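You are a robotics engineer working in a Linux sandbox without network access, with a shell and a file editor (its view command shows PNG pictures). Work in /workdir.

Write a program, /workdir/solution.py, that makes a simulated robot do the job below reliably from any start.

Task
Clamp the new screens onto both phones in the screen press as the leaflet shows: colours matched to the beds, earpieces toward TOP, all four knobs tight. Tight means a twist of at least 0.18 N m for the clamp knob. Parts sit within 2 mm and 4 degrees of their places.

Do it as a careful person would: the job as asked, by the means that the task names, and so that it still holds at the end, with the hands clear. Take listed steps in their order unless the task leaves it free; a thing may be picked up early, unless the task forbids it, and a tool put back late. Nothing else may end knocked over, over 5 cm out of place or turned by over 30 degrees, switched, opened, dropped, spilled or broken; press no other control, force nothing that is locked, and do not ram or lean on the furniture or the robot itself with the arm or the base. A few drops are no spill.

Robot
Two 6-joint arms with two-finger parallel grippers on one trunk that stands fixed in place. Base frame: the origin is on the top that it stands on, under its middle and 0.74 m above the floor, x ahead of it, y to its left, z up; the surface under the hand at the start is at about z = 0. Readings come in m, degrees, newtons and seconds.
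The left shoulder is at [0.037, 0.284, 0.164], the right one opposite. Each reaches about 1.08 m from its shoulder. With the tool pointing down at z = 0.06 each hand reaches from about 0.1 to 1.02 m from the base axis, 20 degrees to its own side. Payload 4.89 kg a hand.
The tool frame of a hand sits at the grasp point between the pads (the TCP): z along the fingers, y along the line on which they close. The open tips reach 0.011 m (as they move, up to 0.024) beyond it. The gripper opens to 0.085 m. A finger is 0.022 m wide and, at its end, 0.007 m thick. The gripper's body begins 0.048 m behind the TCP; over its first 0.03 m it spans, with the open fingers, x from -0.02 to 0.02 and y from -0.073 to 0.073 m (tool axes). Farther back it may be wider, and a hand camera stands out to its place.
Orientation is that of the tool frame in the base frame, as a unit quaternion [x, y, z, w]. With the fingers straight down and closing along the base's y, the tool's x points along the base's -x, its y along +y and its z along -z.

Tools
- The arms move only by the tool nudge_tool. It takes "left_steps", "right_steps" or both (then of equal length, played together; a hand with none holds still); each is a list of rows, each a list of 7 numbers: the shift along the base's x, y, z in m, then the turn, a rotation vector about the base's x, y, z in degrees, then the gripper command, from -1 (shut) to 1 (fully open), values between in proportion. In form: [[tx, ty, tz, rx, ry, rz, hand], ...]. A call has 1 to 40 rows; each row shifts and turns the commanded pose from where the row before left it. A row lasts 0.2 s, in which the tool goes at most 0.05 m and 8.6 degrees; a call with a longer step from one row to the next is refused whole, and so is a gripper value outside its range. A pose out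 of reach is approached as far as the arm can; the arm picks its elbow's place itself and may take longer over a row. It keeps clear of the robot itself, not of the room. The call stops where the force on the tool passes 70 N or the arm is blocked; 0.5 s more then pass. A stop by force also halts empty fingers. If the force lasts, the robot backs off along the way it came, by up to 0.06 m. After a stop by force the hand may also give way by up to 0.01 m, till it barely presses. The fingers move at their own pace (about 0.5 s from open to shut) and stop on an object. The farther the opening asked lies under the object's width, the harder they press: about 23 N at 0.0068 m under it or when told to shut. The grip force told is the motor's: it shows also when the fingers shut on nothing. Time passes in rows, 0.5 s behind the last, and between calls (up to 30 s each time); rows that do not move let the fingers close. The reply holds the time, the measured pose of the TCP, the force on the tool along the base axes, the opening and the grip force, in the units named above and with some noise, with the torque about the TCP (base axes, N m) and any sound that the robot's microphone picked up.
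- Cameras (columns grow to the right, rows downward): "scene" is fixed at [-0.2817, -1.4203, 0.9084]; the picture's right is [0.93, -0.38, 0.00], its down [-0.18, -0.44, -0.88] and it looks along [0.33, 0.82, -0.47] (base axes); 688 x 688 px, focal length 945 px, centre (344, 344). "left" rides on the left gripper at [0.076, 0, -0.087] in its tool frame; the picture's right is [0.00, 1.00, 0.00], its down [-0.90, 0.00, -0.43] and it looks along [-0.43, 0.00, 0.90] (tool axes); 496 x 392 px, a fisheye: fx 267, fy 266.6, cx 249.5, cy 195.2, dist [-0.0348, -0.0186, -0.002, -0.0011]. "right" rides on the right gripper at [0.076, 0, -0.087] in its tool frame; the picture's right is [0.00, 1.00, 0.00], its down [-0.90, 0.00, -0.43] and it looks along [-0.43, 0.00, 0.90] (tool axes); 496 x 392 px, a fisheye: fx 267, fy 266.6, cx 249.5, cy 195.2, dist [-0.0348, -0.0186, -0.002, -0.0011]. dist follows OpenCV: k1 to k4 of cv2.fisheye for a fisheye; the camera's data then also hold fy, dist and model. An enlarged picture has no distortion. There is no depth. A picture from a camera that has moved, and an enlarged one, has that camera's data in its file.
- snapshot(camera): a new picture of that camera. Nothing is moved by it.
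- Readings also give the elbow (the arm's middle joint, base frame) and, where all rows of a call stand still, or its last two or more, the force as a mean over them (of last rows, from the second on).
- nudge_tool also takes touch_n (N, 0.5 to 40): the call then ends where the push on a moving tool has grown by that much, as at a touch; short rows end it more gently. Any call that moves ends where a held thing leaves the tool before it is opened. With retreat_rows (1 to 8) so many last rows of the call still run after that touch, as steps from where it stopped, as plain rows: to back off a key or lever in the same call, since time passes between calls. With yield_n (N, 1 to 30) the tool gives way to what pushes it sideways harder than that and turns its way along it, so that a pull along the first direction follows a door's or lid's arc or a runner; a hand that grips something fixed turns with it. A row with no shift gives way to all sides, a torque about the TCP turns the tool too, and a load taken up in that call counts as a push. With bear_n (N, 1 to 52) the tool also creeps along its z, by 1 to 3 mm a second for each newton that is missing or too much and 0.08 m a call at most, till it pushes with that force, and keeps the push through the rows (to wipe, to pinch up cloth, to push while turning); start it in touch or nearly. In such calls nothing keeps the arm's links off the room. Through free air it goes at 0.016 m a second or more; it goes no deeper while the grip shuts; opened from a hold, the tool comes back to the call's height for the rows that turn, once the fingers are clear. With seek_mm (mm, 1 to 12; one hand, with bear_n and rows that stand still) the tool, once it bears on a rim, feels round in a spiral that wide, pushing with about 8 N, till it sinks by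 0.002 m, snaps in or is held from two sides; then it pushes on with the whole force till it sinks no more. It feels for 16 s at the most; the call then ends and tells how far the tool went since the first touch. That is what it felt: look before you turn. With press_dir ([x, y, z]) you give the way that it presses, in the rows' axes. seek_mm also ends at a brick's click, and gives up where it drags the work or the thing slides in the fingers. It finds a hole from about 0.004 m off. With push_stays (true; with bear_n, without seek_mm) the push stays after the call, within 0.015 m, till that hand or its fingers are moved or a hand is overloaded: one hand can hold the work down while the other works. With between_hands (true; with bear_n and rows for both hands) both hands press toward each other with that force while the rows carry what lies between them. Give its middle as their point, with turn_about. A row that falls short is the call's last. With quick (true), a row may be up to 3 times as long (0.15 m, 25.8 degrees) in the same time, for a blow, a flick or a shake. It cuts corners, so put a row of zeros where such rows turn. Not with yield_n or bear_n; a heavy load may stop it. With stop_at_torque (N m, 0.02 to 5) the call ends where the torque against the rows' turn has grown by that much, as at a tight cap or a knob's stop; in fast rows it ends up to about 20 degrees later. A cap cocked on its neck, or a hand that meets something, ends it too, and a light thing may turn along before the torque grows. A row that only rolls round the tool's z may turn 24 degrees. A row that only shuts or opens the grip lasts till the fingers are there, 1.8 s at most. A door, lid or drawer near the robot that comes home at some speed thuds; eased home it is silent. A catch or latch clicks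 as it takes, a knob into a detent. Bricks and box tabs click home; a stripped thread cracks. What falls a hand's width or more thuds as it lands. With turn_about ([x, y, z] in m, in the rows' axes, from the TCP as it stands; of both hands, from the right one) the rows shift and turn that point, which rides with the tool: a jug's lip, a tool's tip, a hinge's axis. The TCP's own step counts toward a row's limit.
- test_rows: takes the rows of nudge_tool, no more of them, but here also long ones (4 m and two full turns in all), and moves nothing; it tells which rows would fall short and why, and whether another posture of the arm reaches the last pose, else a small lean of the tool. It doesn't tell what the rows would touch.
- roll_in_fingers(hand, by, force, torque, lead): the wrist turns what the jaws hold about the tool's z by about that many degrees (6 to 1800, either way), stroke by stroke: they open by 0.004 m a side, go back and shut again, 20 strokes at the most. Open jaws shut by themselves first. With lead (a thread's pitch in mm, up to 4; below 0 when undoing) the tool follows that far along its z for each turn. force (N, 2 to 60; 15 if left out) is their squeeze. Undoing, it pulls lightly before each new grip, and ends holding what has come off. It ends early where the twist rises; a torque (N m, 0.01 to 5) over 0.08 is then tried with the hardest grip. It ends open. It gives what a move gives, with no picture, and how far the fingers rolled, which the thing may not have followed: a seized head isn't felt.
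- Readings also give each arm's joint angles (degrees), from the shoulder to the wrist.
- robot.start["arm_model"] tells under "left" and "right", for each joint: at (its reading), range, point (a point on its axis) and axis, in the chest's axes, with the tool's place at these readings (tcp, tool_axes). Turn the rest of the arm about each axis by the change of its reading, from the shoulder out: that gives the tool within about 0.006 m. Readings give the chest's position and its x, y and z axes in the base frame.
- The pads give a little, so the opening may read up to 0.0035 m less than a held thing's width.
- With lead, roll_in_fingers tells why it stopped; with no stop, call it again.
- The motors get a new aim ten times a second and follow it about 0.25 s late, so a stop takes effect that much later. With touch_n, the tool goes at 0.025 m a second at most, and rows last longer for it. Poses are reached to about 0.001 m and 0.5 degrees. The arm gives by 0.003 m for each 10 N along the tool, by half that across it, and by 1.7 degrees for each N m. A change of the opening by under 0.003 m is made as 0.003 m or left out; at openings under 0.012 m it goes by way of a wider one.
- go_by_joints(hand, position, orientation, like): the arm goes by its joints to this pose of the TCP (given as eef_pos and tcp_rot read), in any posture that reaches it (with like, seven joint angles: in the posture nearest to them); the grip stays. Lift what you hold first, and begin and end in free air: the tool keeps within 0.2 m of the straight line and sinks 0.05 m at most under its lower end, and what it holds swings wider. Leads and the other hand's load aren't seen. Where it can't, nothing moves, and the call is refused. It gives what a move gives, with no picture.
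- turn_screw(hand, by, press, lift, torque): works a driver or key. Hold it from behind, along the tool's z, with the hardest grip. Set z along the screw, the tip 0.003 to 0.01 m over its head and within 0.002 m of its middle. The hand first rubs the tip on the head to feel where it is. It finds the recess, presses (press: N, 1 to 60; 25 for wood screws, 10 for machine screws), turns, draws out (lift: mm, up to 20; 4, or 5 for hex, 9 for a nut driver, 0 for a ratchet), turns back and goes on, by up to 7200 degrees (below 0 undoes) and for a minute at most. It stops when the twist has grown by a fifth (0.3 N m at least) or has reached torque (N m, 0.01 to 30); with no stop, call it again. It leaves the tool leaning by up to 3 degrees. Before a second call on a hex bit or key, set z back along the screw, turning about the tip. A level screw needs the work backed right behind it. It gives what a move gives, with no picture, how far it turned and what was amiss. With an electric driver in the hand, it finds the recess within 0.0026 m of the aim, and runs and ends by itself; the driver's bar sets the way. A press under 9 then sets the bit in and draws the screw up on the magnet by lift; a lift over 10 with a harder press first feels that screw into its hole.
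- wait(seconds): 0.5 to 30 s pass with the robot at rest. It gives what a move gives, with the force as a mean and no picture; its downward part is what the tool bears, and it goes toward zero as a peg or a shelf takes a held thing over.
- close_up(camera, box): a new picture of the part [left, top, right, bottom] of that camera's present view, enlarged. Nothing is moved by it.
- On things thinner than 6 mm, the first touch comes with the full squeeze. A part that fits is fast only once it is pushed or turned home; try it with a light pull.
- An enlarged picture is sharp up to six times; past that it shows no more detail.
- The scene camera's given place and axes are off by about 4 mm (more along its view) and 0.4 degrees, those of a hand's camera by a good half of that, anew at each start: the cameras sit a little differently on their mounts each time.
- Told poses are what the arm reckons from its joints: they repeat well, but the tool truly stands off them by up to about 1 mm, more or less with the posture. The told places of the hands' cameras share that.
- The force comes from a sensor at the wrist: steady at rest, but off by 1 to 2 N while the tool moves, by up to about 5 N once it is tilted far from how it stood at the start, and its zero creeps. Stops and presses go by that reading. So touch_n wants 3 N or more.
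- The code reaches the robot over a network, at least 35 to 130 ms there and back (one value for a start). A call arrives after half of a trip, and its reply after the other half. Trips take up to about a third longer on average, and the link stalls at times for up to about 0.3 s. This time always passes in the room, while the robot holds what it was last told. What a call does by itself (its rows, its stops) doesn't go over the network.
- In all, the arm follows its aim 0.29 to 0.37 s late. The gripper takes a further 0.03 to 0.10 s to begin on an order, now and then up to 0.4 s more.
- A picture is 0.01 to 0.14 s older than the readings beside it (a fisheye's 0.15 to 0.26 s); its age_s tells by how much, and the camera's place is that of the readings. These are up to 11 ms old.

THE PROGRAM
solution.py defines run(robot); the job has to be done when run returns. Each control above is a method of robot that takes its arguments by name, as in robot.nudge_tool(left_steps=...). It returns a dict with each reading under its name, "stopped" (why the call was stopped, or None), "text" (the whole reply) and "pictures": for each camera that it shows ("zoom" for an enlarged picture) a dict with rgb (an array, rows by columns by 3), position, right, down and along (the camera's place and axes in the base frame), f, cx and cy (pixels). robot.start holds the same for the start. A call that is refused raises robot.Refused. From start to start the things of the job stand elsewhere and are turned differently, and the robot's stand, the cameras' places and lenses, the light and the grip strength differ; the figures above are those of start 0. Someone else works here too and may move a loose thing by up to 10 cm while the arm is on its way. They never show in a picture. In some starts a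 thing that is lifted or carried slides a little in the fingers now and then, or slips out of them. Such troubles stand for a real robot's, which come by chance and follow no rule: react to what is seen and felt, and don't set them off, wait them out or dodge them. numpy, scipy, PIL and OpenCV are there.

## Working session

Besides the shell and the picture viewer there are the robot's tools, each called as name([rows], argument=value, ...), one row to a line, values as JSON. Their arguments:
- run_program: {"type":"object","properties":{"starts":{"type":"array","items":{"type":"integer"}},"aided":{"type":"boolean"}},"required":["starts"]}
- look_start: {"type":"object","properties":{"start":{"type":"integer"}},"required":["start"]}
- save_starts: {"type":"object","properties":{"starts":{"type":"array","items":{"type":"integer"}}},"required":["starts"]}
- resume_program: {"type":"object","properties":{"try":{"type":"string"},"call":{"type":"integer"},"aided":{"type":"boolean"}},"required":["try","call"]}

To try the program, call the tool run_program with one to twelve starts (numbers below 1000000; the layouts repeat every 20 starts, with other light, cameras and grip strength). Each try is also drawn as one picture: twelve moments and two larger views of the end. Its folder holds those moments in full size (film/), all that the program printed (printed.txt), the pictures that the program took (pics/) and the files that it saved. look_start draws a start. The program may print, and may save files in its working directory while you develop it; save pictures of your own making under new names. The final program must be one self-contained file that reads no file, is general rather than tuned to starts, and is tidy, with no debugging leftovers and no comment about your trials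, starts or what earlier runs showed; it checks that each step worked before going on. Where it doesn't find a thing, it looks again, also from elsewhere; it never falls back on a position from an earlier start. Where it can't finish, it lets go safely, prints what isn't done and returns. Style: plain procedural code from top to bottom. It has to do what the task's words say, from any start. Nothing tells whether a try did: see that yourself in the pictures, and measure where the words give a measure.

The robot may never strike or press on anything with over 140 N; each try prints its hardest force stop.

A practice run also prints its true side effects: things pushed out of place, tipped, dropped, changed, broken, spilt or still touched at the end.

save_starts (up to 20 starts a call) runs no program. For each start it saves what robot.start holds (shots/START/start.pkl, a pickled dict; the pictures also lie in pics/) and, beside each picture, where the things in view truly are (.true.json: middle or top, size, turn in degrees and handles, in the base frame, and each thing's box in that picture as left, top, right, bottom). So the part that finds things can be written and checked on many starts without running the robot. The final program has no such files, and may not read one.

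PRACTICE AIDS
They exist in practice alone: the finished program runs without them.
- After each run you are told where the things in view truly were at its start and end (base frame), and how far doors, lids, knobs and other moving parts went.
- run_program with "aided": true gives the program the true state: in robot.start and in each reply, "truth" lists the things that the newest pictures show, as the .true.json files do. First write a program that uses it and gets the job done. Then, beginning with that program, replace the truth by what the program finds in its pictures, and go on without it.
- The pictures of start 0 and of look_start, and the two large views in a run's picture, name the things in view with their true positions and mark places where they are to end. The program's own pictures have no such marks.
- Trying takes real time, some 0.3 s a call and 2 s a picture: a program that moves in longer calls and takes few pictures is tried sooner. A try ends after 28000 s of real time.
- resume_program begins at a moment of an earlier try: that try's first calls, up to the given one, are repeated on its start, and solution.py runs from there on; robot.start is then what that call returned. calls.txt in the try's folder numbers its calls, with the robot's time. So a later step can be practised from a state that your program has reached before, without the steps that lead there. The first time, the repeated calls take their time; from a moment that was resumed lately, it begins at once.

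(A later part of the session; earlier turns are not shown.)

```bash
cd /workdir; cat dev/src/50_survey.py dev/src/60_job.py
```

```text
# ---------------------------------------------------------------- looking round

def begin(robot):
    """Notes what the robot tells of itself and parks both arms."""
    note(robot.start)
    lens = robot.start["pictures"]
    NOW.update(lens=lens, mount={hand: inv(tool(hand)) @ camera_pose(lens[hand]) for hand in HANDS},
               base={hand: np.array(robot.start["arm_model"][hand]["point"][0][:2]) for hand in HANDS},
               aim={hand: tool(hand) for hand in HANDS}, opening=dict.fromkeys(HANDS, FULL_OPEN),
               correction=dict.fromkeys(HANDS, np.eye(4)), beds={}, working=None, surveys=0,
               loose=[], placed=[], empty=[], room=[block(frame(0.6, 0, 0.3), 1, 2, 0.3)])
    NOW["parked"] = {hand: arm_spheres(hand, stations(hand)[-1]) for hand in HANDS}
    for hand in HANDS:
        pass_through(robot, hand, [raised(tool(hand), 0.06), *stations(hand)])


def survey(robot):
    """Pictures of the whole table. Each survey looks from other places than the one before."""
    views, variant = [], (0, 1, -1)[NOW["surveys"] % 3]
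    NOW["surveys"] += 1
    for hand in sorted(HANDS, key=lambda hand: hand != NOW["working"]):
        use(robot, hand)
        set_opening(robot, hand, FULL_OPEN if tool(hand)[2, 3] > 0.1 else NOW["opening"][hand])
        for y, twists in ((0.05, (-135, -45, 45, 135)), (0.31, (135, 45, -45, -135))):
            spot = frame(0.35 + 0.02 * variant, SIDE[hand] * y + 0.04, 0.42)
            for twist in twists:
                above = spot @ frame(yaw=to_polar(hand, spot @ DOWN)[0] + twist + 20 * variant)
                if travel(robot, hand, above @ DOWN):
                    aim = above @ frame(0.095, 0, -0.42)
                    views.append(dict(look(robot, hand, corners(aim, 0.5, 0.5)), aim=frame(*aim[:3, 3])))
    return views


def list_loose(views):
    """Notes the things that are still to be put in place: of each sort the best attested, as many as are needed."""
    def near(thing, poses):
        return any(apart(thing["pose"], pose) < 0.03 for pose in poses)

    NOW["mat"], NOW["loose"] = find_mat(views), []
    for thing in sorted(find_things(views), key=lambda thing: near(thing, NOW["empty"])):
        x, y = (inv(NOW["leaflet"]) @ thing["pose"])[:2, 3]
        placed = [other["pose"] for other in NOW["placed"] if other["kind"] == thing["kind"]]
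        known = like(thing, NOW["loose"] + NOW["placed"])
        needed = 4 if thing["kind"] == "knob" else 1 if thing["colour"] else 2
        if len(known) < needed and not near(thing, placed) and not (x > 0 and abs(y) < LEAFLET_WIDTH / 2):
            NOW["loose"].append(thing)


def like(thing, things):
    return [other for other in things if (other["kind"], other["colour"]) == (thing["kind"], thing["colour"])]


def fixtures(beds, back, left, leaflet):
    """The fixed obstacles: table, walls, leaflet, the robot's mast and the press with its pins and studs."""
    press = raised(beds, -BED_Z)
    blocks = [block(frame(), 3, 3, 0.1), block(frame(back + 0.1, 0, 2), 0.2, 3, 2), block(frame(0, left + 0.1, 2), 3, 0.2, 2),
              block(leaflet @ frame(pitch=-LEAFLET_SLOPE) @ frame(LEAFLET_LENGTH / 2), LEAFLET_LENGTH, LEAFLET_WIDTH, 0.2, 0.008),
              block(frame(z=0.06), 0, 0, 0.06, 0.055), block(raised(press, PRESS_SIZE[2]), *PRESS_SIZE)]
    posts = [(x, y, PIN_TOP) for x, y in PINS] + [(STUD_X, 0, STUD_TOP)]
    spots = {(a * x, b * y + side * BED_Y, top) for x, y, top in posts for a, b, side in product((-1, 1), repeat=3)}
    return blocks + [block(press @ frame(x, y, top - 0.003), 0, 0, top, 0.003) for x, y, top in spots]


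def calibrate(robot, hand, rough):
    """Looks at the empty beds from many sides. That tells where they are for this arm, and how its camera sits."""
    use(robot, hand)
    swing = to_polar(hand, rough @ DOWN)[0]
    middle = frame(*rough[:3, 3], swing)
    spots = [frame(z=0.24), frame(z=0.12, yaw=-150), frame(z=0.12, yaw=-75), frame(z=0.12, yaw=75), frame(z=0.12, yaw=150),
             frame(0, 0.06, 0.14), frame(0, -0.06, 0.14), frame(0.06, 0, 0.14), frame(0.05, 0, 0.13, pitch=25)]
    views = [look(robot, hand, corners(rough, 0.135, 0.16)) for spot in spots if travel(robot, hand, middle @ spot @ DOWN)]

    def model(values):
        return (rough @ small([*values[6:9], 0, 0, values[9]]),
                [dict(view, pose=view["pose"] @ small(values[:6])) for view in views])

    slack = np.array([2, 2, 2, 0.3, 0.3, 0.3, 20, 20, 1, 10])
    values, share = adjust(model, outline("beds"), slack, (0.006, 0.003, 0.0015, 0.001))
    if len(views) < 5 or share < 0.8:
        return False
    beds, views = model(values)
    NOW["correction"][hand] = small(values[:6])
    NOW["beds"][hand], NOW["white_side"] = read_beds(views[0], beds)
    return True


def get_bearings(robot):
    """Finds the press, the room and the parts."""
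    views = []
    for _ in range(3):
        views += survey(robot)
        beds, (back, left, NOW["leaflet"]) = find_beds(views), find_room(*find_mat(views))
        if beds is None or NOW["leaflet"] is None:
            continue
        NOW["room"] = fixtures(beds, back, left, NOW["leaflet"])
        list_loose(views)
        if all(hand in NOW["beds"] or calibrate(robot, hand, beds) for hand in (NOW["working"], OTHER[NOW["working"]])):
            NOW["room"] = fixtures(NOW["beds"][NOW["working"]], back, left, NOW["leaflet"])
            return
    raise RuntimeError("the press and its leaflet were not found")


# ---------------------------------------------------------------- choosing a hold

def holds(thing):
    """The ways to hold a thing, each with a cost: the tool's pose in the thing's frame. The tool
    may lean about the line on which the fingers close, to reach what lies close to an arm's foot."""
    kind = thing["kind"]
    depth = min(GRIP_DEPTH[kind], thing["pose"][2, 3] - 0.001)
    turns = range(0, 360, 30) if kind == "knob" else (0, 180)
    offsets = {"knob": (0,), "bar": (0, 20, -20, 45, -45, 90)}.get(kind, (0, 12, -12, 24, -24, 42, -42))
    for turn, lean, offset in product(turns, (0, 15, -15, 30, -30, 45), offsets):
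        tip = frame(offset / 1000 - 0.008 * np.sign(lean), 0, 0.011 * abs(np.sin(np.radians(lean))) - depth, pitch=lean)
        cost = abs(lean) / 10 + (lean < 0) + abs(offset) / 8
        yield cost, frame(yaw=turn) @ tip @ frame(z=finger_reach(SIZE[kind][1])) @ DOWN


def alike(kind, pose):
    """The poses in which a thing lies just as it does in this one."""
    turns = {"body": (0,), "screen": (0,), "knob": range(0, 360, 30)}.get(kind, (0, 180))
    return [pose @ frame(yaw=turn) for turn in turns]


def spare_places(kind, near):
    """Poses on the bare mat, in easy reach and close to a pose, where a thing can be set down for a new grip."""
    length, width, thickness = SIZE[kind]
    mat, plane, step = NOW["mat"]
    footprint = rectangle(length + 0.02, width + 0.04, 0, spacing=0.008)[:, :3]
    places = []
    for x, y, turn in product(np.arange(0.15, 0.55, 0.025), np.arange(-0.45, 0.55, 0.025), (0, -45, 45)):
        place = frame(x, y, thickness, angles(near)[0] + turn)
        columns, rows, _ = np.rint(apply(inv(plane) @ place, np.vstack([footprint, footprint / 2])) / step).astype(int).T
        if mat[rows, columns].all() and all(apart(place, frame(*base)) > 0.22 for base in NOW["base"].values()):
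            places.append(place)
    return sorted(places, key=lambda place: apart(place, near))[:40:4]


def hovering(kind, place):
    """A thing's pose above its place, clear of the studs if that is on the press."""
    bottom = place[2, 3] - SIZE[kind][2]
    return raised(place, STUD_TOP + 0.012 - bottom if bottom > BED_Z - 0.003 else 0.035)


def plan_fetch(hand, thing, hold):
    """The free path on which the open fingers come down round a thing; or None."""
    gripped = thing["pose"] @ hold
    path = line(backed(gripped, LOOK_BACK + 0.02), gripped)
    return path if is_free(hand, path[::-1], hand_spheres(SIZE[thing["kind"]][1] + PLAY), obstacles(but=thing), 0) else None


def plan_carry(hand, thing, hold, place):
    """A free path on which a gripped thing gets to a place; or None."""
    kind, blocks = thing["kind"], obstacles(but=thing)
    lifted, above = backed(thing["pose"] @ hold, LIFT), hovering(kind, place) @ hold
    descent = line(above, place @ hold)
    if not is_free(hand, descent[::-1], hand_spheres(SIZE[kind][1] + PLAY), blocks, 0):
        return None
    carry = next(routes(hand, lifted, above, load_spheres(kind, inv(hold)), blocks), None)
    return carry and carry + descent


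def choose_hold(robot, thing, places):
    """The easiest hand, hold and place that the robot can do, with that hand ready; or None.
    places gives for each hand the poses that would do."""
    options = []
    for hand, (cost, hold) in product(HANDS, holds(thing)):
        out, _, twist = to_polar(hand, thing["pose"] @ hold)[1:4]
        options.append((cost + 0.5 * (hand != NOW["working"]) + (out > 0.8) + abs(twist) / 300, hand, hold))
    for _, hand, hold in sorted(options, key=lambda option: option[0]):
        fetch = plan_fetch(hand, thing, hold)
        for place in places[hand] if fetch else []:
            carry = plan_carry(hand, thing, hold, place)
            if not carry:
                continue
            use(robot, hand)
            approach = next(routes(hand, NOW["aim"][hand], fetch[0], hand_spheres(FULL_OPEN), obstacles()), None)
            if not (approach and in_reach(robot, hand, approach, fetch)):
                break
            if in_reach(robot, hand, approach, fetch, carry):
                return hand, hold, place
    return None


# ---------------------------------------------------------------- picking up and putting down

def holding(hand, kind):
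    return NOW["opening"][hand] == 0 and abs(NOW[hand + "_grip_width"] - SIZE[kind][1]) < 0.004


def let_go(robot, hand, kind):
    """Opens the fingers and draws them up."""
    set_opening(robot, hand, SIZE[kind][1] + PLAY)
    slide(robot, hand, raised(NOW["aim"][hand], 0.03), 0.01)


def sight(robot, hand, thing):
    """A thing that should lie about here, as the hand's camera sees it; or None."""
    kind, expected = thing["kind"], thing["pose"]
    length, width, thickness = SIZE[kind]
    view = look(robot, hand, corners(expected, length + 0.03, width + 0.03))
    if kind == "knob":
        pose = measure(view, kind, [expected], [0], (5, 5, 1, 0.1, 0.1, 0.1))
    else:
        planes = [expected] + [raised(expected, bottom + thickness - expected[2, 3]) for bottom in (0, REST_Z, 0.024, PIN_TOP)]
        pose = measure(view, kind, planes, range(-12, 13, 2), (5, 5, 3, 3, 3, 5))
    if pose is None:
        return None
    seen = identify(view, kind, pose)
    if seen is None:
        return dict(thing, pose=pose) if kind != "bar" else None
    return seen if like(thing, [seen]) else None


def measure_grip(robot, hand, kind):
    """Notes how a held thing sits in the fingers, where it may slide and tip. Tells whether it sits as before."""
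    length, width, _ = SIZE[kind]
    before = tool(hand) @ NOW["grip"]
    view = look(robot, hand, corners(before, length + 0.03, width + 0.02))
    if kind == "knob":
        pose = measure(view, kind, [before], [0], (5, 5, 2, 0.1, 0.1, 0.1))
    else:
        planes = [before @ frame(z=-sunk, pitch=tip) for sunk in (0, 0.003) for tip in (0, *range(-30, 31, 4))]
        pose = measure(view, kind, planes, [0], (5, 1, 3, 1.5, 4, 1.5))
    if pose is None:
        return True
    NOW["grip"] = inv(tool(hand)) @ pose
    distance, angle = gap(before, pose)
    return distance < 0.004 and angle < 4


def pick(robot, hand, thing, hold):
    """Grips a thing from where the hand looks at it, and lifts it. Tells whether it is held."""
    kind, gripped = thing["kind"], thing["pose"] @ hold
    if settle(robot, hand, backed(gripped, 0.025)):
        slide(robot, hand, backed(NOW["aim"][hand], -0.025), 0.004, touch_n=5)
    if gap(tool(hand), gripped)[0] < 0.0025:
        set_opening(robot, hand, 0)
    NOW["grip"] = inv(tool(hand)) @ thing["pose"]
    if not holding(hand, kind):
        set_opening(robot, hand, SIZE[kind][1] + PLAY)
    slide(robot, hand, backed(gripped, LIFT), 0.008)
    return holding(hand, kind)


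def lower(robot, hand, kind, seated):
    """Lowers a held thing till it touches. Tells whether the tool got down to where the thing is seated."""
    def is_down():
        return tool(hand)[2, 3] - seated[2, 3] < (0.0025 if kind in SLABS else 0.004)

    if not settle(robot, hand, raised(seated, 0.025)):
        return False
    slide(robot, hand, raised(NOW["aim"][hand], -0.028), 0.002, touch_n=4)
    if kind == "knob" and holding(hand, kind) and not is_down():
        move(robot, hand, [NOW["aim"][hand]] * 6, bear_n=8, seek_mm=4, press_dir=[0, 0, -1])
    return is_down()


def put(robot, hand, kind, place):
    """Carries a held thing to a place and lets go of it once it is seated there. Tells whether it did."""
    above = hovering(kind, place)
    for x, y in ((0, 0), (0, 0), (0, 0), (0.7, 0), (-0.7, 0), (0, 0.7), (0, -0.7)):
        if not (holding(hand, kind) and travel(robot, hand, above @ inv(NOW["grip"]), load_spheres(kind, NOW["grip"]))):
            return False
        if not measure_grip(robot, hand, kind):
            continue
        seated = place @ small([x, y, 0, 0, 0, 0]) @ inv(NOW["grip"])
        if not is_free(hand, [seated], hand_spheres(SIZE[kind][1] + PLAY), obstacles(), -0.004):
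            return False
        if lower(robot, hand, kind, seated) and holding(hand, kind):
            let_go(robot, hand, kind)
            return True
        slide(robot, hand, above @ inv(NOW["grip"]), 0.008)
    return False


def set_aside(robot, hand, thing):
    """Puts a held thing that won't go to its place down again, where it lay or on the bare mat."""
    kind = thing["kind"]
    origin = [thing["pose"]] if thing["pose"][2, 3] - SIZE[kind][2] < REST_Z + 0.002 else []
    for place in spare_places(kind, tool(hand) @ NOW["grip"]) + origin:
        if put(robot, hand, kind, place):
            NOW["loose"].append(dict(thing, pose=place))
        if not holding(hand, kind):
            return
    raise RuntimeError(f"there is no room to put down a {kind}")


def lies_at(thing, place):
    """Whether a thing lies in its place, well within what is allowed."""
    pose = thing["pose"]
    return (apart(pose, place) < 0.0015 and abs(pose[2, 3] - place[2, 3]) < max(0.0025, SIZE[thing["kind"]][2] / 2)
            and min(gap(pose, turned)[1] for turned in alike(thing["kind"], place)) < 2.5)


def shift(robot, thing, goal):
    """One attempt to take a loose thing to its goal, a pose in the frame of the beds. Tells whether it lies there."""
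    kind = thing["kind"]
    goals = {hand: sorted(alike(kind, NOW["beds"][hand] @ goal), key=lambda place: gap(thing["pose"], place)[1])
             for hand in HANDS}
    direct = choose_hold(robot, thing, goals)
    choice = direct or choose_hold(robot, thing, dict.fromkeys(HANDS, spare_places(kind, thing["pose"])))
    if choice:
        hand, hold, place = choice
        travel(robot, hand, backed(thing["pose"] @ hold, LOOK_BACK))
        set_opening(robot, hand, SIZE[kind][1] + PLAY)
    NOW["loose"] = [other for other in NOW["loose"] if other is not thing]
    seen = choice and sight(robot, hand, thing)
    if not seen:
        NOW["empty"].append(thing["pose"])
        return False
    if direct and kind != "knob" and lies_at(seen, place):
        return True
    if gap(seen["pose"], thing["pose"])[1] > 20 or not plan_fetch(hand, seen, hold):
        NOW["loose"].append(seen)
        return False
    if not pick(robot, hand, seen, hold):
        return False
    if not put(robot, hand, kind, place):
        if holding(hand, kind):
            set_aside(robot, hand, seen)
        return False
    if direct and kind == "knob":
        return run_down(robot, goal)
    travel(robot, hand, backed(place @ hold, LOOK_BACK))
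    seen = sight(robot, hand, dict(thing, pose=place))
    if seen and direct and lies_at(seen, place):
        return True
    NOW["loose"] += [seen] if seen else []
    return False


def bring(robot, part):
    """Takes a part to its goal. What isn't where it was last seen is looked for anew."""
    place = NOW["beds"][NOW["working"]] @ part["goal"]
    for _ in range(12):
        things = like(part, NOW["loose"])
        if not things:
            list_loose(survey(robot))
        elif shift(robot, min(things, key=lambda thing: apart(thing["pose"], place)), part["goal"]):
            NOW["placed"].append(dict(part, pose=place))
            return
    raise RuntimeError(f"a {part['kind']} could not be brought to its place")


# ---------------------------------------------------------------- the knobs

def grip_knob(robot, goal):
    """Grips the knob on a stud from straight above. Gives the hand that holds it, or None."""
    opening = SIZE["knob"][1] + PLAY
    for hand in (NOW["working"], OTHER[NOW["working"]]):
        use(robot, hand)
        stud = frame(*(NOW["beds"][hand] @ goal)[:2, 3], KNOB_GRIP_Z + finger_reach(SIZE["knob"][1]))
        gripped = stud @ frame(yaw=to_polar(hand, stud @ DOWN)[0] + 80) @ DOWN
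        if travel(robot, hand, raised(gripped, 0.04)):
            set_opening(robot, hand, opening)
            if settle(robot, hand, raised(gripped, 0.022)):
                slide(robot, hand, raised(NOW["aim"][hand], -0.022), 0.004, touch_n=5)
            if gap(tool(hand), gripped)[0] < 0.003:
                set_opening(robot, hand, 0)
            if holding(hand, "knob"):
                return hand
            let_go(robot, hand, "knob")
    return None


def roll(robot, hand, angle, torque):
    """Turns the gripped knob down its thread. Tells whether its twist rose to the torque first."""
    reply = note(robot.roll_in_fingers(hand=hand, by=angle, force=15, torque=torque, lead=PITCH))
    NOW["aim"][hand], NOW["opening"][hand] = tool(hand), SIZE["knob"][1] + PLAY
    return bool(reply["stopped"])


def run_down(robot, goal):
    """Screws a knob down to just above the bar, so that the bar stays level. Tells whether the knob is there."""
    hand = grip_knob(robot, goal)
    if hand:
        for _ in range(2):
            if roll(robot, hand, 900, 0.08):
                break
        let_go(robot, hand, "knob")
    return bool(hand)


def holds_twist(robot, hand):
    """Turns the gripped knob on slowly. Tells whether it stood firm against more than the twist asked for."""
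    start = NOW["aim"][hand]
    move(robot, hand, [start @ frame(yaw=turn) for turn in np.arange(1, 39)], stop_at_torque=PROOF_TORQUE)
    return "torque" in (NOW["stopped"] or "")


def tighten(robot, knobs):
    """Goes round the knobs, half a turn each, till all stop; then round again till all stand the proof."""
    stopped = [False] * len(knobs)
    for _ in range(16):
        proving, firm = all(stopped), []
        for index, knob in enumerate(knobs):
            hand = grip_knob(robot, knob["goal"])
            if not hand:
                raise RuntimeError("a knob could not be gripped")
            firm.append(proving and holds_twist(robot, hand))
            if not firm[-1]:
                stopped[index] |= roll(robot, hand, 180, TORQUE)
            let_go(robot, hand, "knob")
        if all(firm):
            return
    raise RuntimeError("a knob does not get tight")


# ---------------------------------------------------------------- the job

def list_parts():
    """The parts in the leaflet's order, each with its goal in the frame of the beds."""
    parts, top = [], 0.0
    for kind, (_, _, thickness) in SIZE.items():
        top += thickness + (THREAD if kind == "knob" else 0)
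        for side, x in product((1, -1), (-STUD_X, STUD_X) if kind == "knob" else (0,)):
            colour = ("white" if side == NOW["white_side"] else "black") if kind in ("body", "screen") else None
            parts.append(dict(kind=kind, colour=colour, goal=frame(x, side * BED_Y, top)))
    return parts


def give_up(robot):
    """Sets down what the working hand holds, right where it is, and lifts the hand."""
    hand = NOW["working"]
    if hand and NOW["opening"][hand] == 0:
        slide(robot, hand, raised(NOW["aim"][hand], 0.02 - tool(hand)[2, 3]), 0.004, touch_n=4)
        set_opening(robot, hand, min(NOW[hand + "_grip_width"] + PLAY, FULL_OPEN))
    if hand:
        slide(robot, hand, backed(NOW["aim"][hand], LOOK_BACK), 0.01, touch_n=10)


def run(robot):
    try:
        begin(robot)
        get_bearings(robot)
        parts = list_parts()
        for part in parts:
            bring(robot, part)
        tighten(robot, parts[-4:])
        travel(robot, NOW["working"], stations(NOW["working"])[0])
        print("Both screens are clamped and all four knobs are tight.")
    except (RuntimeError, robot.Refused) as reason:
        give_up(robot)
        missing = [kind for kind in SIZE if sum(part["kind"] == kind for part in NOW["placed"]) < (4 if kind == "knob" else 2)]
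        print(f"Not done: {reason}. The knobs are not tight. Still to be put in place: {', '.join(missing) or 'nothing'}.")
```

```bash
cd /workdir; cat dev/dbg.py dev/off.py dev/build.sh
```

```text
# ---- development hooks
import pickle as _pickle, time as _time, traceback as _tb
_LOG = []; _F = open('dbg.txt', 'w'); _T0 = _time.process_time()
def _show(p):
    if p is None: return None
    return '[' + ' '.join(f'{v:.1f}' for v in [*(p[:3, 3] * 1000), *angles(p)]) + ']'
def _say(*a):
    print(f"{NOW.get('_clock', 0):6.1f} #{NOW.get('_calls', 0)}", *a, file=_F, flush=True)
def _wrap(name, after):
    f = globals()[name]
    def g(*a, **k):
        r = f(*a, **k); after(r, *a, **k); return r
    globals()[name] = g
class _Robot:
    def __init__(s, r): s.r = r; s.start = r.start; s.Refused = r.Refused
    def __getattr__(s, n):
        def g(**k):
            r = getattr(s.r, n)(**k)
            NOW['_calls'] = NOW.get('_calls', 0) + 1
            if 'clock' in r: NOW['_clock'] = r['clock']
            if 'truth' in r: NOW['_truth'] = r['truth']
            if n == 'test_rows':
                NOW['_tests'] = NOW.get('_tests', 0) + 1
                if 'every row is in reach' not in r['text']: _say('   test:', r['text'][:170].replace('\n', ' | '))
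            elif n in ('nudge_tool', 'roll_in_fingers', 'wait'):
                extra = r['text'].split('chest axes')[-1].split('\n', 1)[1:]
                o = {a: b for a, b in k.items() if 'steps' not in a}
                if (extra and extra[0].strip()) or o:
                    h = 'left' if 'left_steps' in k or k.get('hand') == 'left' else 'right'
                    _say('   ', n, o, r[h + '_eef_pos'], r[h + '_grip_width'], r[h + '_ft_force'], (extra or [''])[0].replace('\n', ' | ').replace("the force on the tool changed by as much as was asked; the commanded pose now lies on the row's line, as far along as the tool got", 'touch')[:300])
            return r
        return g
def _looked(v, robot, hand, points):
    _LOG.append(dict(v, rgb=cv2.imencode('.jpg', v['rgb'].astype(np.uint8), [1, 95])[1].tobytes(), hand=hand, tool=tool(hand), points=points, tag=_tb.extract_stack()[-3].name, truth=NOW.get('_truth')))
_wrap('look', _looked)
_wrap('fit', lambda r, *a: NOW.setdefault('_shares', []).append(round(float(r[1]), 2)))
_wrap('sight', lambda r, robot, hand, thing: _say(f' sight v{len(_LOG)-1}', r and (_show(r['pose']), 'rel', _show(inv(thing['pose']) @ r['pose'])), NOW.pop('_shares', None)))
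_mg = measure_grip
def measure_grip(robot, hand, kind):
    g = NOW['grip']; r = _mg(robot, hand, kind)
    _say(f' grip v{len(_LOG)-1}', r, 'UNSEEN' if g is NOW['grip'] else _show(inv(g) @ NOW['grip']), NOW.pop('_shares', None)); return r
_wrap('choose_hold', lambda r, robot, thing, *a: _say('CHOOSE', thing['kind'], thing['colour'], _show(thing['pose']), r and (r[0], _show(r[1] @ DOWN), _show(r[2])), 'cpu', round(_time.process_time() - _T0)))
_wrap('travel', lambda r, robot, hand, goal, *a: r or _say(' travel failed', hand, _show(goal @ DOWN), 'at', _show(tool(hand) @ DOWN)))
_wrap('settle', lambda r, robot, hand, goal: r or _say(' settle failed', _show(inv(goal) @ tool(hand))))
_wrap('holds_twist', lambda r, robot, hand: _say(' proof', r, round(to_polar(hand, tool(hand))[3] - 80, 1), NOW[hand + '_ft_torque']))
_wrap('pick', lambda r, robot, hand, *a: _say(' pick', r, NOW[hand + '_grip_width']))
_wrap('lower', lambda r, robot, hand, kind, seated: _say(' lower', r, ((tool(hand) - seated)[:3, 3] * 1000).round(1), round(gap(tool(hand), seated)[1], 2)))
_wrap('put', lambda r, *a: r or _say(' put failed'))
_wrap('shift', lambda r, *a: _say('DONE' if r else 'FAILED'))
_wrap('list_loose', lambda r, *a: _say(f'LOOSE v{len(_LOG)-1}', ' '.join(f"{t['kind']}({t['pose'][0,3]:.3f},{t['pose'][1,3]:.3f},v{t['votes']:.1f})" for t in NOW['loose'])))
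_wrap('find_room', lambda r, *a: _say('ROOM', round(r[0], 3), round(r[1], 3), _show(r[2])))
_wrap('calibrate', lambda r, robot, hand, rough: _say(f'CALIB v{len(_LOG)-1}', hand, r, _show(NOW['beds'].get(hand)), _show(NOW['correction'][hand]), NOW.get('white_side')))
_run = run
def run(robot):
    try:
        _run(_Robot(robot))
    finally:
        _say('END tests', NOW.get('_tests'), 'cpu', round(_time.process_time() - _T0))
        _pickle.dump((_LOG, {k: v for k, v in NOW.items()}), open('log.pkl', 'wb'))
import pickle,sys,glob,time,numpy as np,cv2
sys.path.insert(0,'/workdir/dev'); from mont import mont
np.set_printoptions(precision=3,suppress=True,linewidth=200)
for f in sorted(glob.glob('/workdir/dev/src/*.py')): exec(compile(open(f).read(),f,'exec'))
LAY=pickle.load(open('/workdir/dev/layouts.pkl','rb'))
NAMES={'white phone body':('body','white'),'black phone body':('body','black'),'white phone screen':('screen','white'),'black phone screen':('screen','black'),'rubber pad':('pad',None),'pressure plate':('plate',None),'clamp bar':('bar',None),'clamp knob':('knob',None)}
def truth(k):
    return [dict(kind=NAMES[t['name']][0],colour=NAMES[t['name']][1],pose=frame(*t['centre'][:2],t['foot_top_z'][1],t['yaw']+90)) for t in LAY[k%20] if t['name'] in NAMES]
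def load(d):
    L,N=pickle.load(open(d+'/log.pkl','rb'))
    for v in L:
        if isinstance(v['rgb'],bytes): v['rgb']=cv2.imdecode(np.frombuffer(v['rgb'],np.uint8),1)
        v['rgb']=v['rgb'].astype(np.float32)
    return L,N
def show(p): return (p[:3,3]*1000).round(2).tolist()+angles(p).round(2).tolist()
def u8(i): return np.nan_to_num(i).clip(0,255).astype(np.uint8)
def draw(im,v,pose,edges,c=(255,0,255)):
    for p in project(v,apply(pose,edges[:,:3])):
        if abs(p).max()<2000: cv2.circle(im,(int(round(p[0])),int(round(p[1]))),1,c,-1)
    return im
#!/bin/bash
cd /workdir
cat dev/src/*.py > solution.py
for f in "$@"; do cat dev/$f.py >> solution.py; done
python3 -m py_compile solution.py && wc -l solution.py
```

```bash
cd /workdir; dev/build.sh dbg
```

```text
1156 solution.py
```

run_program(starts=[101,103,106,112], aided=true)

```text
start 101: the program ran to its end; ended at 1871 s after 762 calls; force stops 0; side effects: none; picture: runs/019_start101/film.png
truly, at the start (base frame, m): white phone body middle [0.209, 0.283, 0.015], turned -83.0 degrees; white phone screen middle [0.198, 0.37, 0.012], turned -83.0 degrees; rubber pad middle [0.364, 0.303, 0.013], turned -83.0 degrees; pressure plate middle [0.352, 0.391, 0.014], turned -83.0 degrees; clamp bar middle [0.236, 0.556, 0.005], turned -152.0 degrees; black phone body middle [0.271, -0.047, 0.015], turned -84.0 degrees; black phone screen middle [0.281, -0.135, 0.012], turned -84.0 degrees; rubber pad middle [0.426, -0.03, 0.013], turned -84.0 degrees; pressure plate middle [0.436, -0.117, 0.014], turned -84.0 degrees; clamp bar middle [0.539, -0.34, 0.005], turned -46.0 degrees; clamp knob middle [0.32, 0.578, 0.01], turned -170.0 degrees; clamp knob middle [0.486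, 0.459, 0.01], turned -92.0 degrees; clamp knob middle [0.23, -0.235, 0.01], turned -95.0 degrees; clamp knob middle [0.402, -0.372, 0.01], turned 55.0 degrees; press leaflet middle [0.639, 0.177, 0.133], turned -88.0 degrees; ribbed screen rest middle [0.354, -0.082, 0.006], turned -84.0 degrees
truly, at the end (base frame, m): white phone body middle [0.368, 0.181, 0.02], turned -90.0 degrees; white phone screen middle [0.368, 0.18, 0.025], turned -90.0 degrees; rubber pad middle [0.368, 0.181, 0.028], turned -90.0 degrees; pressure plate middle [0.368, 0.181, 0.033], turned -90.0 degrees; clamp bar middle [0.368, 0.181, 0.041], turned -91.0 degrees; black phone body middle [0.368, 0.088, 0.02], turned -90.0 degrees; black phone screen middle [0.368, 0.089, 0.025], turned -90.0 degrees; rubber pad middle [0.368, 0.089, 0.028], turned -90.0 degrees; pressure plate middle [0.368, 0.089, 0.033], turned -90.0 degrees; clamp bar middle [0.367, 0.089, 0.041], turned -90.0 degrees; clamp knob middle [0.452, 0.181, 0.057], turned 148.0 degrees; clamp knob middle [0.284, 0.181, 0.057], turned -135.0 degrees; clamp knob middle [0.284, 0.089, 0.057], turned -138.0 degrees; clamp knob middle [0.452, 0.089, 0.057], turned 5.0 degrees; ribbed screen rest middle [0.354, -0.082, 0.006], turned -84.0 degrees; press leaflet middle [0.639, 0.177, 0.133], turned -88.0 degrees
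Both screens are clamped and all four knobs are tight.

start 103: the program ran to its end; ended at 980 s after 613 calls; force stops 0; side effects: none; picture: runs/019_start103/film.png
truly, at the start (base frame, m): white phone body middle [0.177, 0.155, 0.015], turned -98.0 degrees; white phone screen middle [0.19, 0.242, 0.012], turned -98.0 degrees; rubber pad middle [0.332, 0.133, 0.013], turned -98.0 degrees; pressure plate middle [0.344, 0.22, 0.014], turned -98.0 degrees; clamp bar middle [0.484, 0.367, 0.005], turned -18.0 degrees; black phone body middle [0.096, -0.172, 0.015], turned -100.0 degrees; black phone screen middle [0.08, -0.258, 0.012], turned -100.0 degrees; rubber pad middle [0.25, -0.2, 0.013], turned -100.0 degrees; pressure plate middle [0.234, -0.287, 0.014], turned -100.0 degrees; clamp bar middle [0.283, -0.462, 0.005], turned 3.0 degrees; clamp knob middle [0.354, 0.379, 0.01], turned 54.0 degrees; clamp knob middle [0.285, 0.494, 0.01], turned -151.0 degrees; clamp knob middle [0.224, -0.421, 0.01], turned -172.0 degrees; clamp knob middle [0.386, -0.359, 0.01], turned -64.0 degrees; press leaflet middle [0.545, 0.001, 0.133], turned -91.0 degrees; red phone middle [0.296, -0.73, 0.029], turned -90.0 degrees
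truly, at the end (base frame, m): white phone body middle [0.268, 0.031, 0.02], turned -90.0 degrees; white phone screen middle [0.268, 0.031, 0.025], turned -90.0 degrees; rubber pad middle [0.332, 0.133, 0.013], turned -98.0 degrees; pressure plate middle [0.344, 0.22, 0.014], turned -98.0 degrees; clamp bar middle [0.484, 0.367, 0.005], turned -18.0 degrees; black phone body middle [0.268, -0.061, 0.02], turned -90.0 degrees; black phone screen middle [0.157, -0.321, 0.011], turned -103.0 degrees; rubber pad middle [0.25, -0.2, 0.013], turned -100.0 degrees; pressure plate middle [0.234, -0.287, 0.014], turned -100.0 degrees; clamp bar middle [0.283, -0.462, 0.005], turned 3.0 degrees; clamp knob middle [0.354, 0.379, 0.01], turned 54.0 degrees; clamp knob middle [0.285, 0.494, 0.01], turned -151.0 degrees; clamp knob middle [0.224, -0.421, 0.01], turned -172.0 degrees; clamp knob middle [0.386, -0.359, 0.01], turned -64.0 degrees
Not done: a screen could not be brought to its place. The knobs are not tight. Still to be put in place: screen, pad, plate, bar, knob.

start 106: the program ran to its end; ended at 1270 s after 789 calls; force stops 0; side effects: none; picture: runs/019_start106/film.png
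truly, at the start (base frame, m): white phone body middle [0.274, 0.284, 0.015], turned -82.0 degrees; white phone screen middle [0.262, 0.371, 0.012], turned -82.0 degrees; rubber pad middle [0.429, 0.306, 0.013], turned -82.0 degrees; pressure plate middle [0.417, 0.393, 0.014], turned -82.0 degrees; clamp bar middle [0.185, 0.517, 0.005], turned -88.0 degrees; black phone body middle [0.24, -0.042, 0.015], turned -94.0 degrees; black phone screen middle [0.233, -0.129, 0.012], turned -94.0 degrees; rubber pad middle [0.395, -0.053, 0.013], turned -94.0 degrees; pressure plate middle [0.389, -0.141, 0.014], turned -94.0 degrees; clamp bar middle [0.381, -0.249, 0.005], turned -90.0 degrees; clamp knob middle [0.351, 0.61, 0.01], turned -153.0 degrees; clamp knob middle [0.464, 0.513, 0.01], turned 125.0 degrees; clamp knob middle [0.337, -0.357, 0.01], turned -26.0 degrees; clamp knob middle [0.174, -0.259, 0.01], turned -74.0 degrees; press leaflet middle [0.651, 0.212, 0.133], turned -90.0 degrees; ribbed screen rest middle [0.346, 0.338, 0.006], turned -82.0 degrees
truly, at the end (base frame, m): white phone body middle [0.368, 0.181, 0.02], turned -90.0 degrees; white phone screen middle [0.368, 0.181, 0.025], turned -90.0 degrees; rubber pad middle [0.368, 0.181, 0.028], turned -90.0 degrees; pressure plate middle [0.368, 0.181, 0.033], turned -90.0 degrees; clamp bar middle [0.369, 0.181, 0.041], turned -90.0 degrees; black phone body middle [0.368, 0.089, 0.02], turned -90.0 degrees; black phone screen middle [0.368, 0.089, 0.025], turned -90.0 degrees; rubber pad middle [0.368, 0.089, 0.028], turned -90.0 degrees; pressure plate middle [0.368, 0.089, 0.033], turned -90.0 degrees; clamp bar middle [0.151, 0.193, 0.008], turned -90.0 degrees; clamp knob middle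 [0.351, 0.61, 0.01], turned -153.0 degrees; clamp knob middle [0.464, 0.513, 0.01], turned 125.0 degrees; clamp knob middle [0.337, -0.357, 0.01], turned -26.0 degrees; clamp knob middle [0.174, -0.259, 0.01], turned -74.0 degrees
Not done: a bar could not be brought to its place. The knobs are not tight. Still to be put in place: bar, knob.

start 112: the program ran to its end; ended at 2592 s after 1539 calls; force stops 0; side effects: none; picture: runs/019_start112/film.png
truly, at the start (base frame, m): white phone body middle [0.133, 0.197, 0.015], turned -82.0 degrees; white phone screen middle [0.121, 0.284, 0.012], turned -82.0 degrees; rubber pad middle [0.288, 0.219, 0.013], turned -82.0 degrees; pressure plate middle [0.275, 0.306, 0.014], turned -82.0 degrees; clamp bar middle [0.256, 0.526, 0.005], turned -152.0 degrees; black phone body middle [0.127, -0.142, 0.015], turned -84.0 degrees; black phone screen middle [0.136, -0.23, 0.012], turned -84.0 degrees; rubber pad middle [0.282, -0.126, 0.013], turned -84.0 degrees; pressure plate middle [0.291, -0.214, 0.014], turned -84.0 degrees; clamp bar middle [0.219, -0.469, 0.005], turned 99.0 degrees; clamp knob middle [0.473, 0.409, 0.01], turned 153.0 degrees; clamp knob middle [0.145, 0.516, 0.01], turned 10.0 degrees; clamp knob middle [0.406, -0.249, 0.01], turned -57.0 degrees; clamp knob middle [-0.001, -0.251, 0.01], turned -157.0 degrees; press leaflet middle [0.491, 0.027, 0.133], turned -92.0 degrees; red phone middle [0.246, -0.68, 0.029], turned -90.0 degrees
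truly, at the end (base frame, m): white phone body middle [0.218, 0.081, 0.02], turned -90.0 degrees; white phone screen middle [0.217, 0.081, 0.025], turned -90.0 degrees; rubber pad middle [0.218, 0.081, 0.028], turned -90.0 degrees; pressure plate middle [0.218, 0.081, 0.033], turned -90.0 degrees; clamp bar middle [0.218, 0.081, 0.042], turned -90.0 degrees; black phone body middle [0.218, -0.011, 0.02], turned -90.0 degrees; black phone screen middle [0.218, -0.012, 0.025], turned -90.0 degrees; rubber pad middle [0.218, -0.011, 0.028], turned -90.0 degrees; pressure plate middle [0.218, -0.011, 0.033], turned -90.0 degrees; clamp bar middle [0.219, -0.469, 0.005], turned 99.0 degrees; clamp knob middle [0.473, 0.409, 0.01], turned 153.0 degrees; clamp knob middle [0.145, 0.516, 0.01], turned 10.0 degrees; clamp knob middle [0.406, -0.249, 0.01], turned -57.0 degrees; clamp knob middle [-0.001, -0.251, 0.01], turned -157.0 degrees; red phone middle [0.246, -0.68, 0.029], turned -90.0 degrees; small plug middle [0.103, -0.635, 0.004], turned -90.0 degrees
Not done: a bar could not be brought to its place. The knobs are not tight. Still to be put in place: bar, knob.
```

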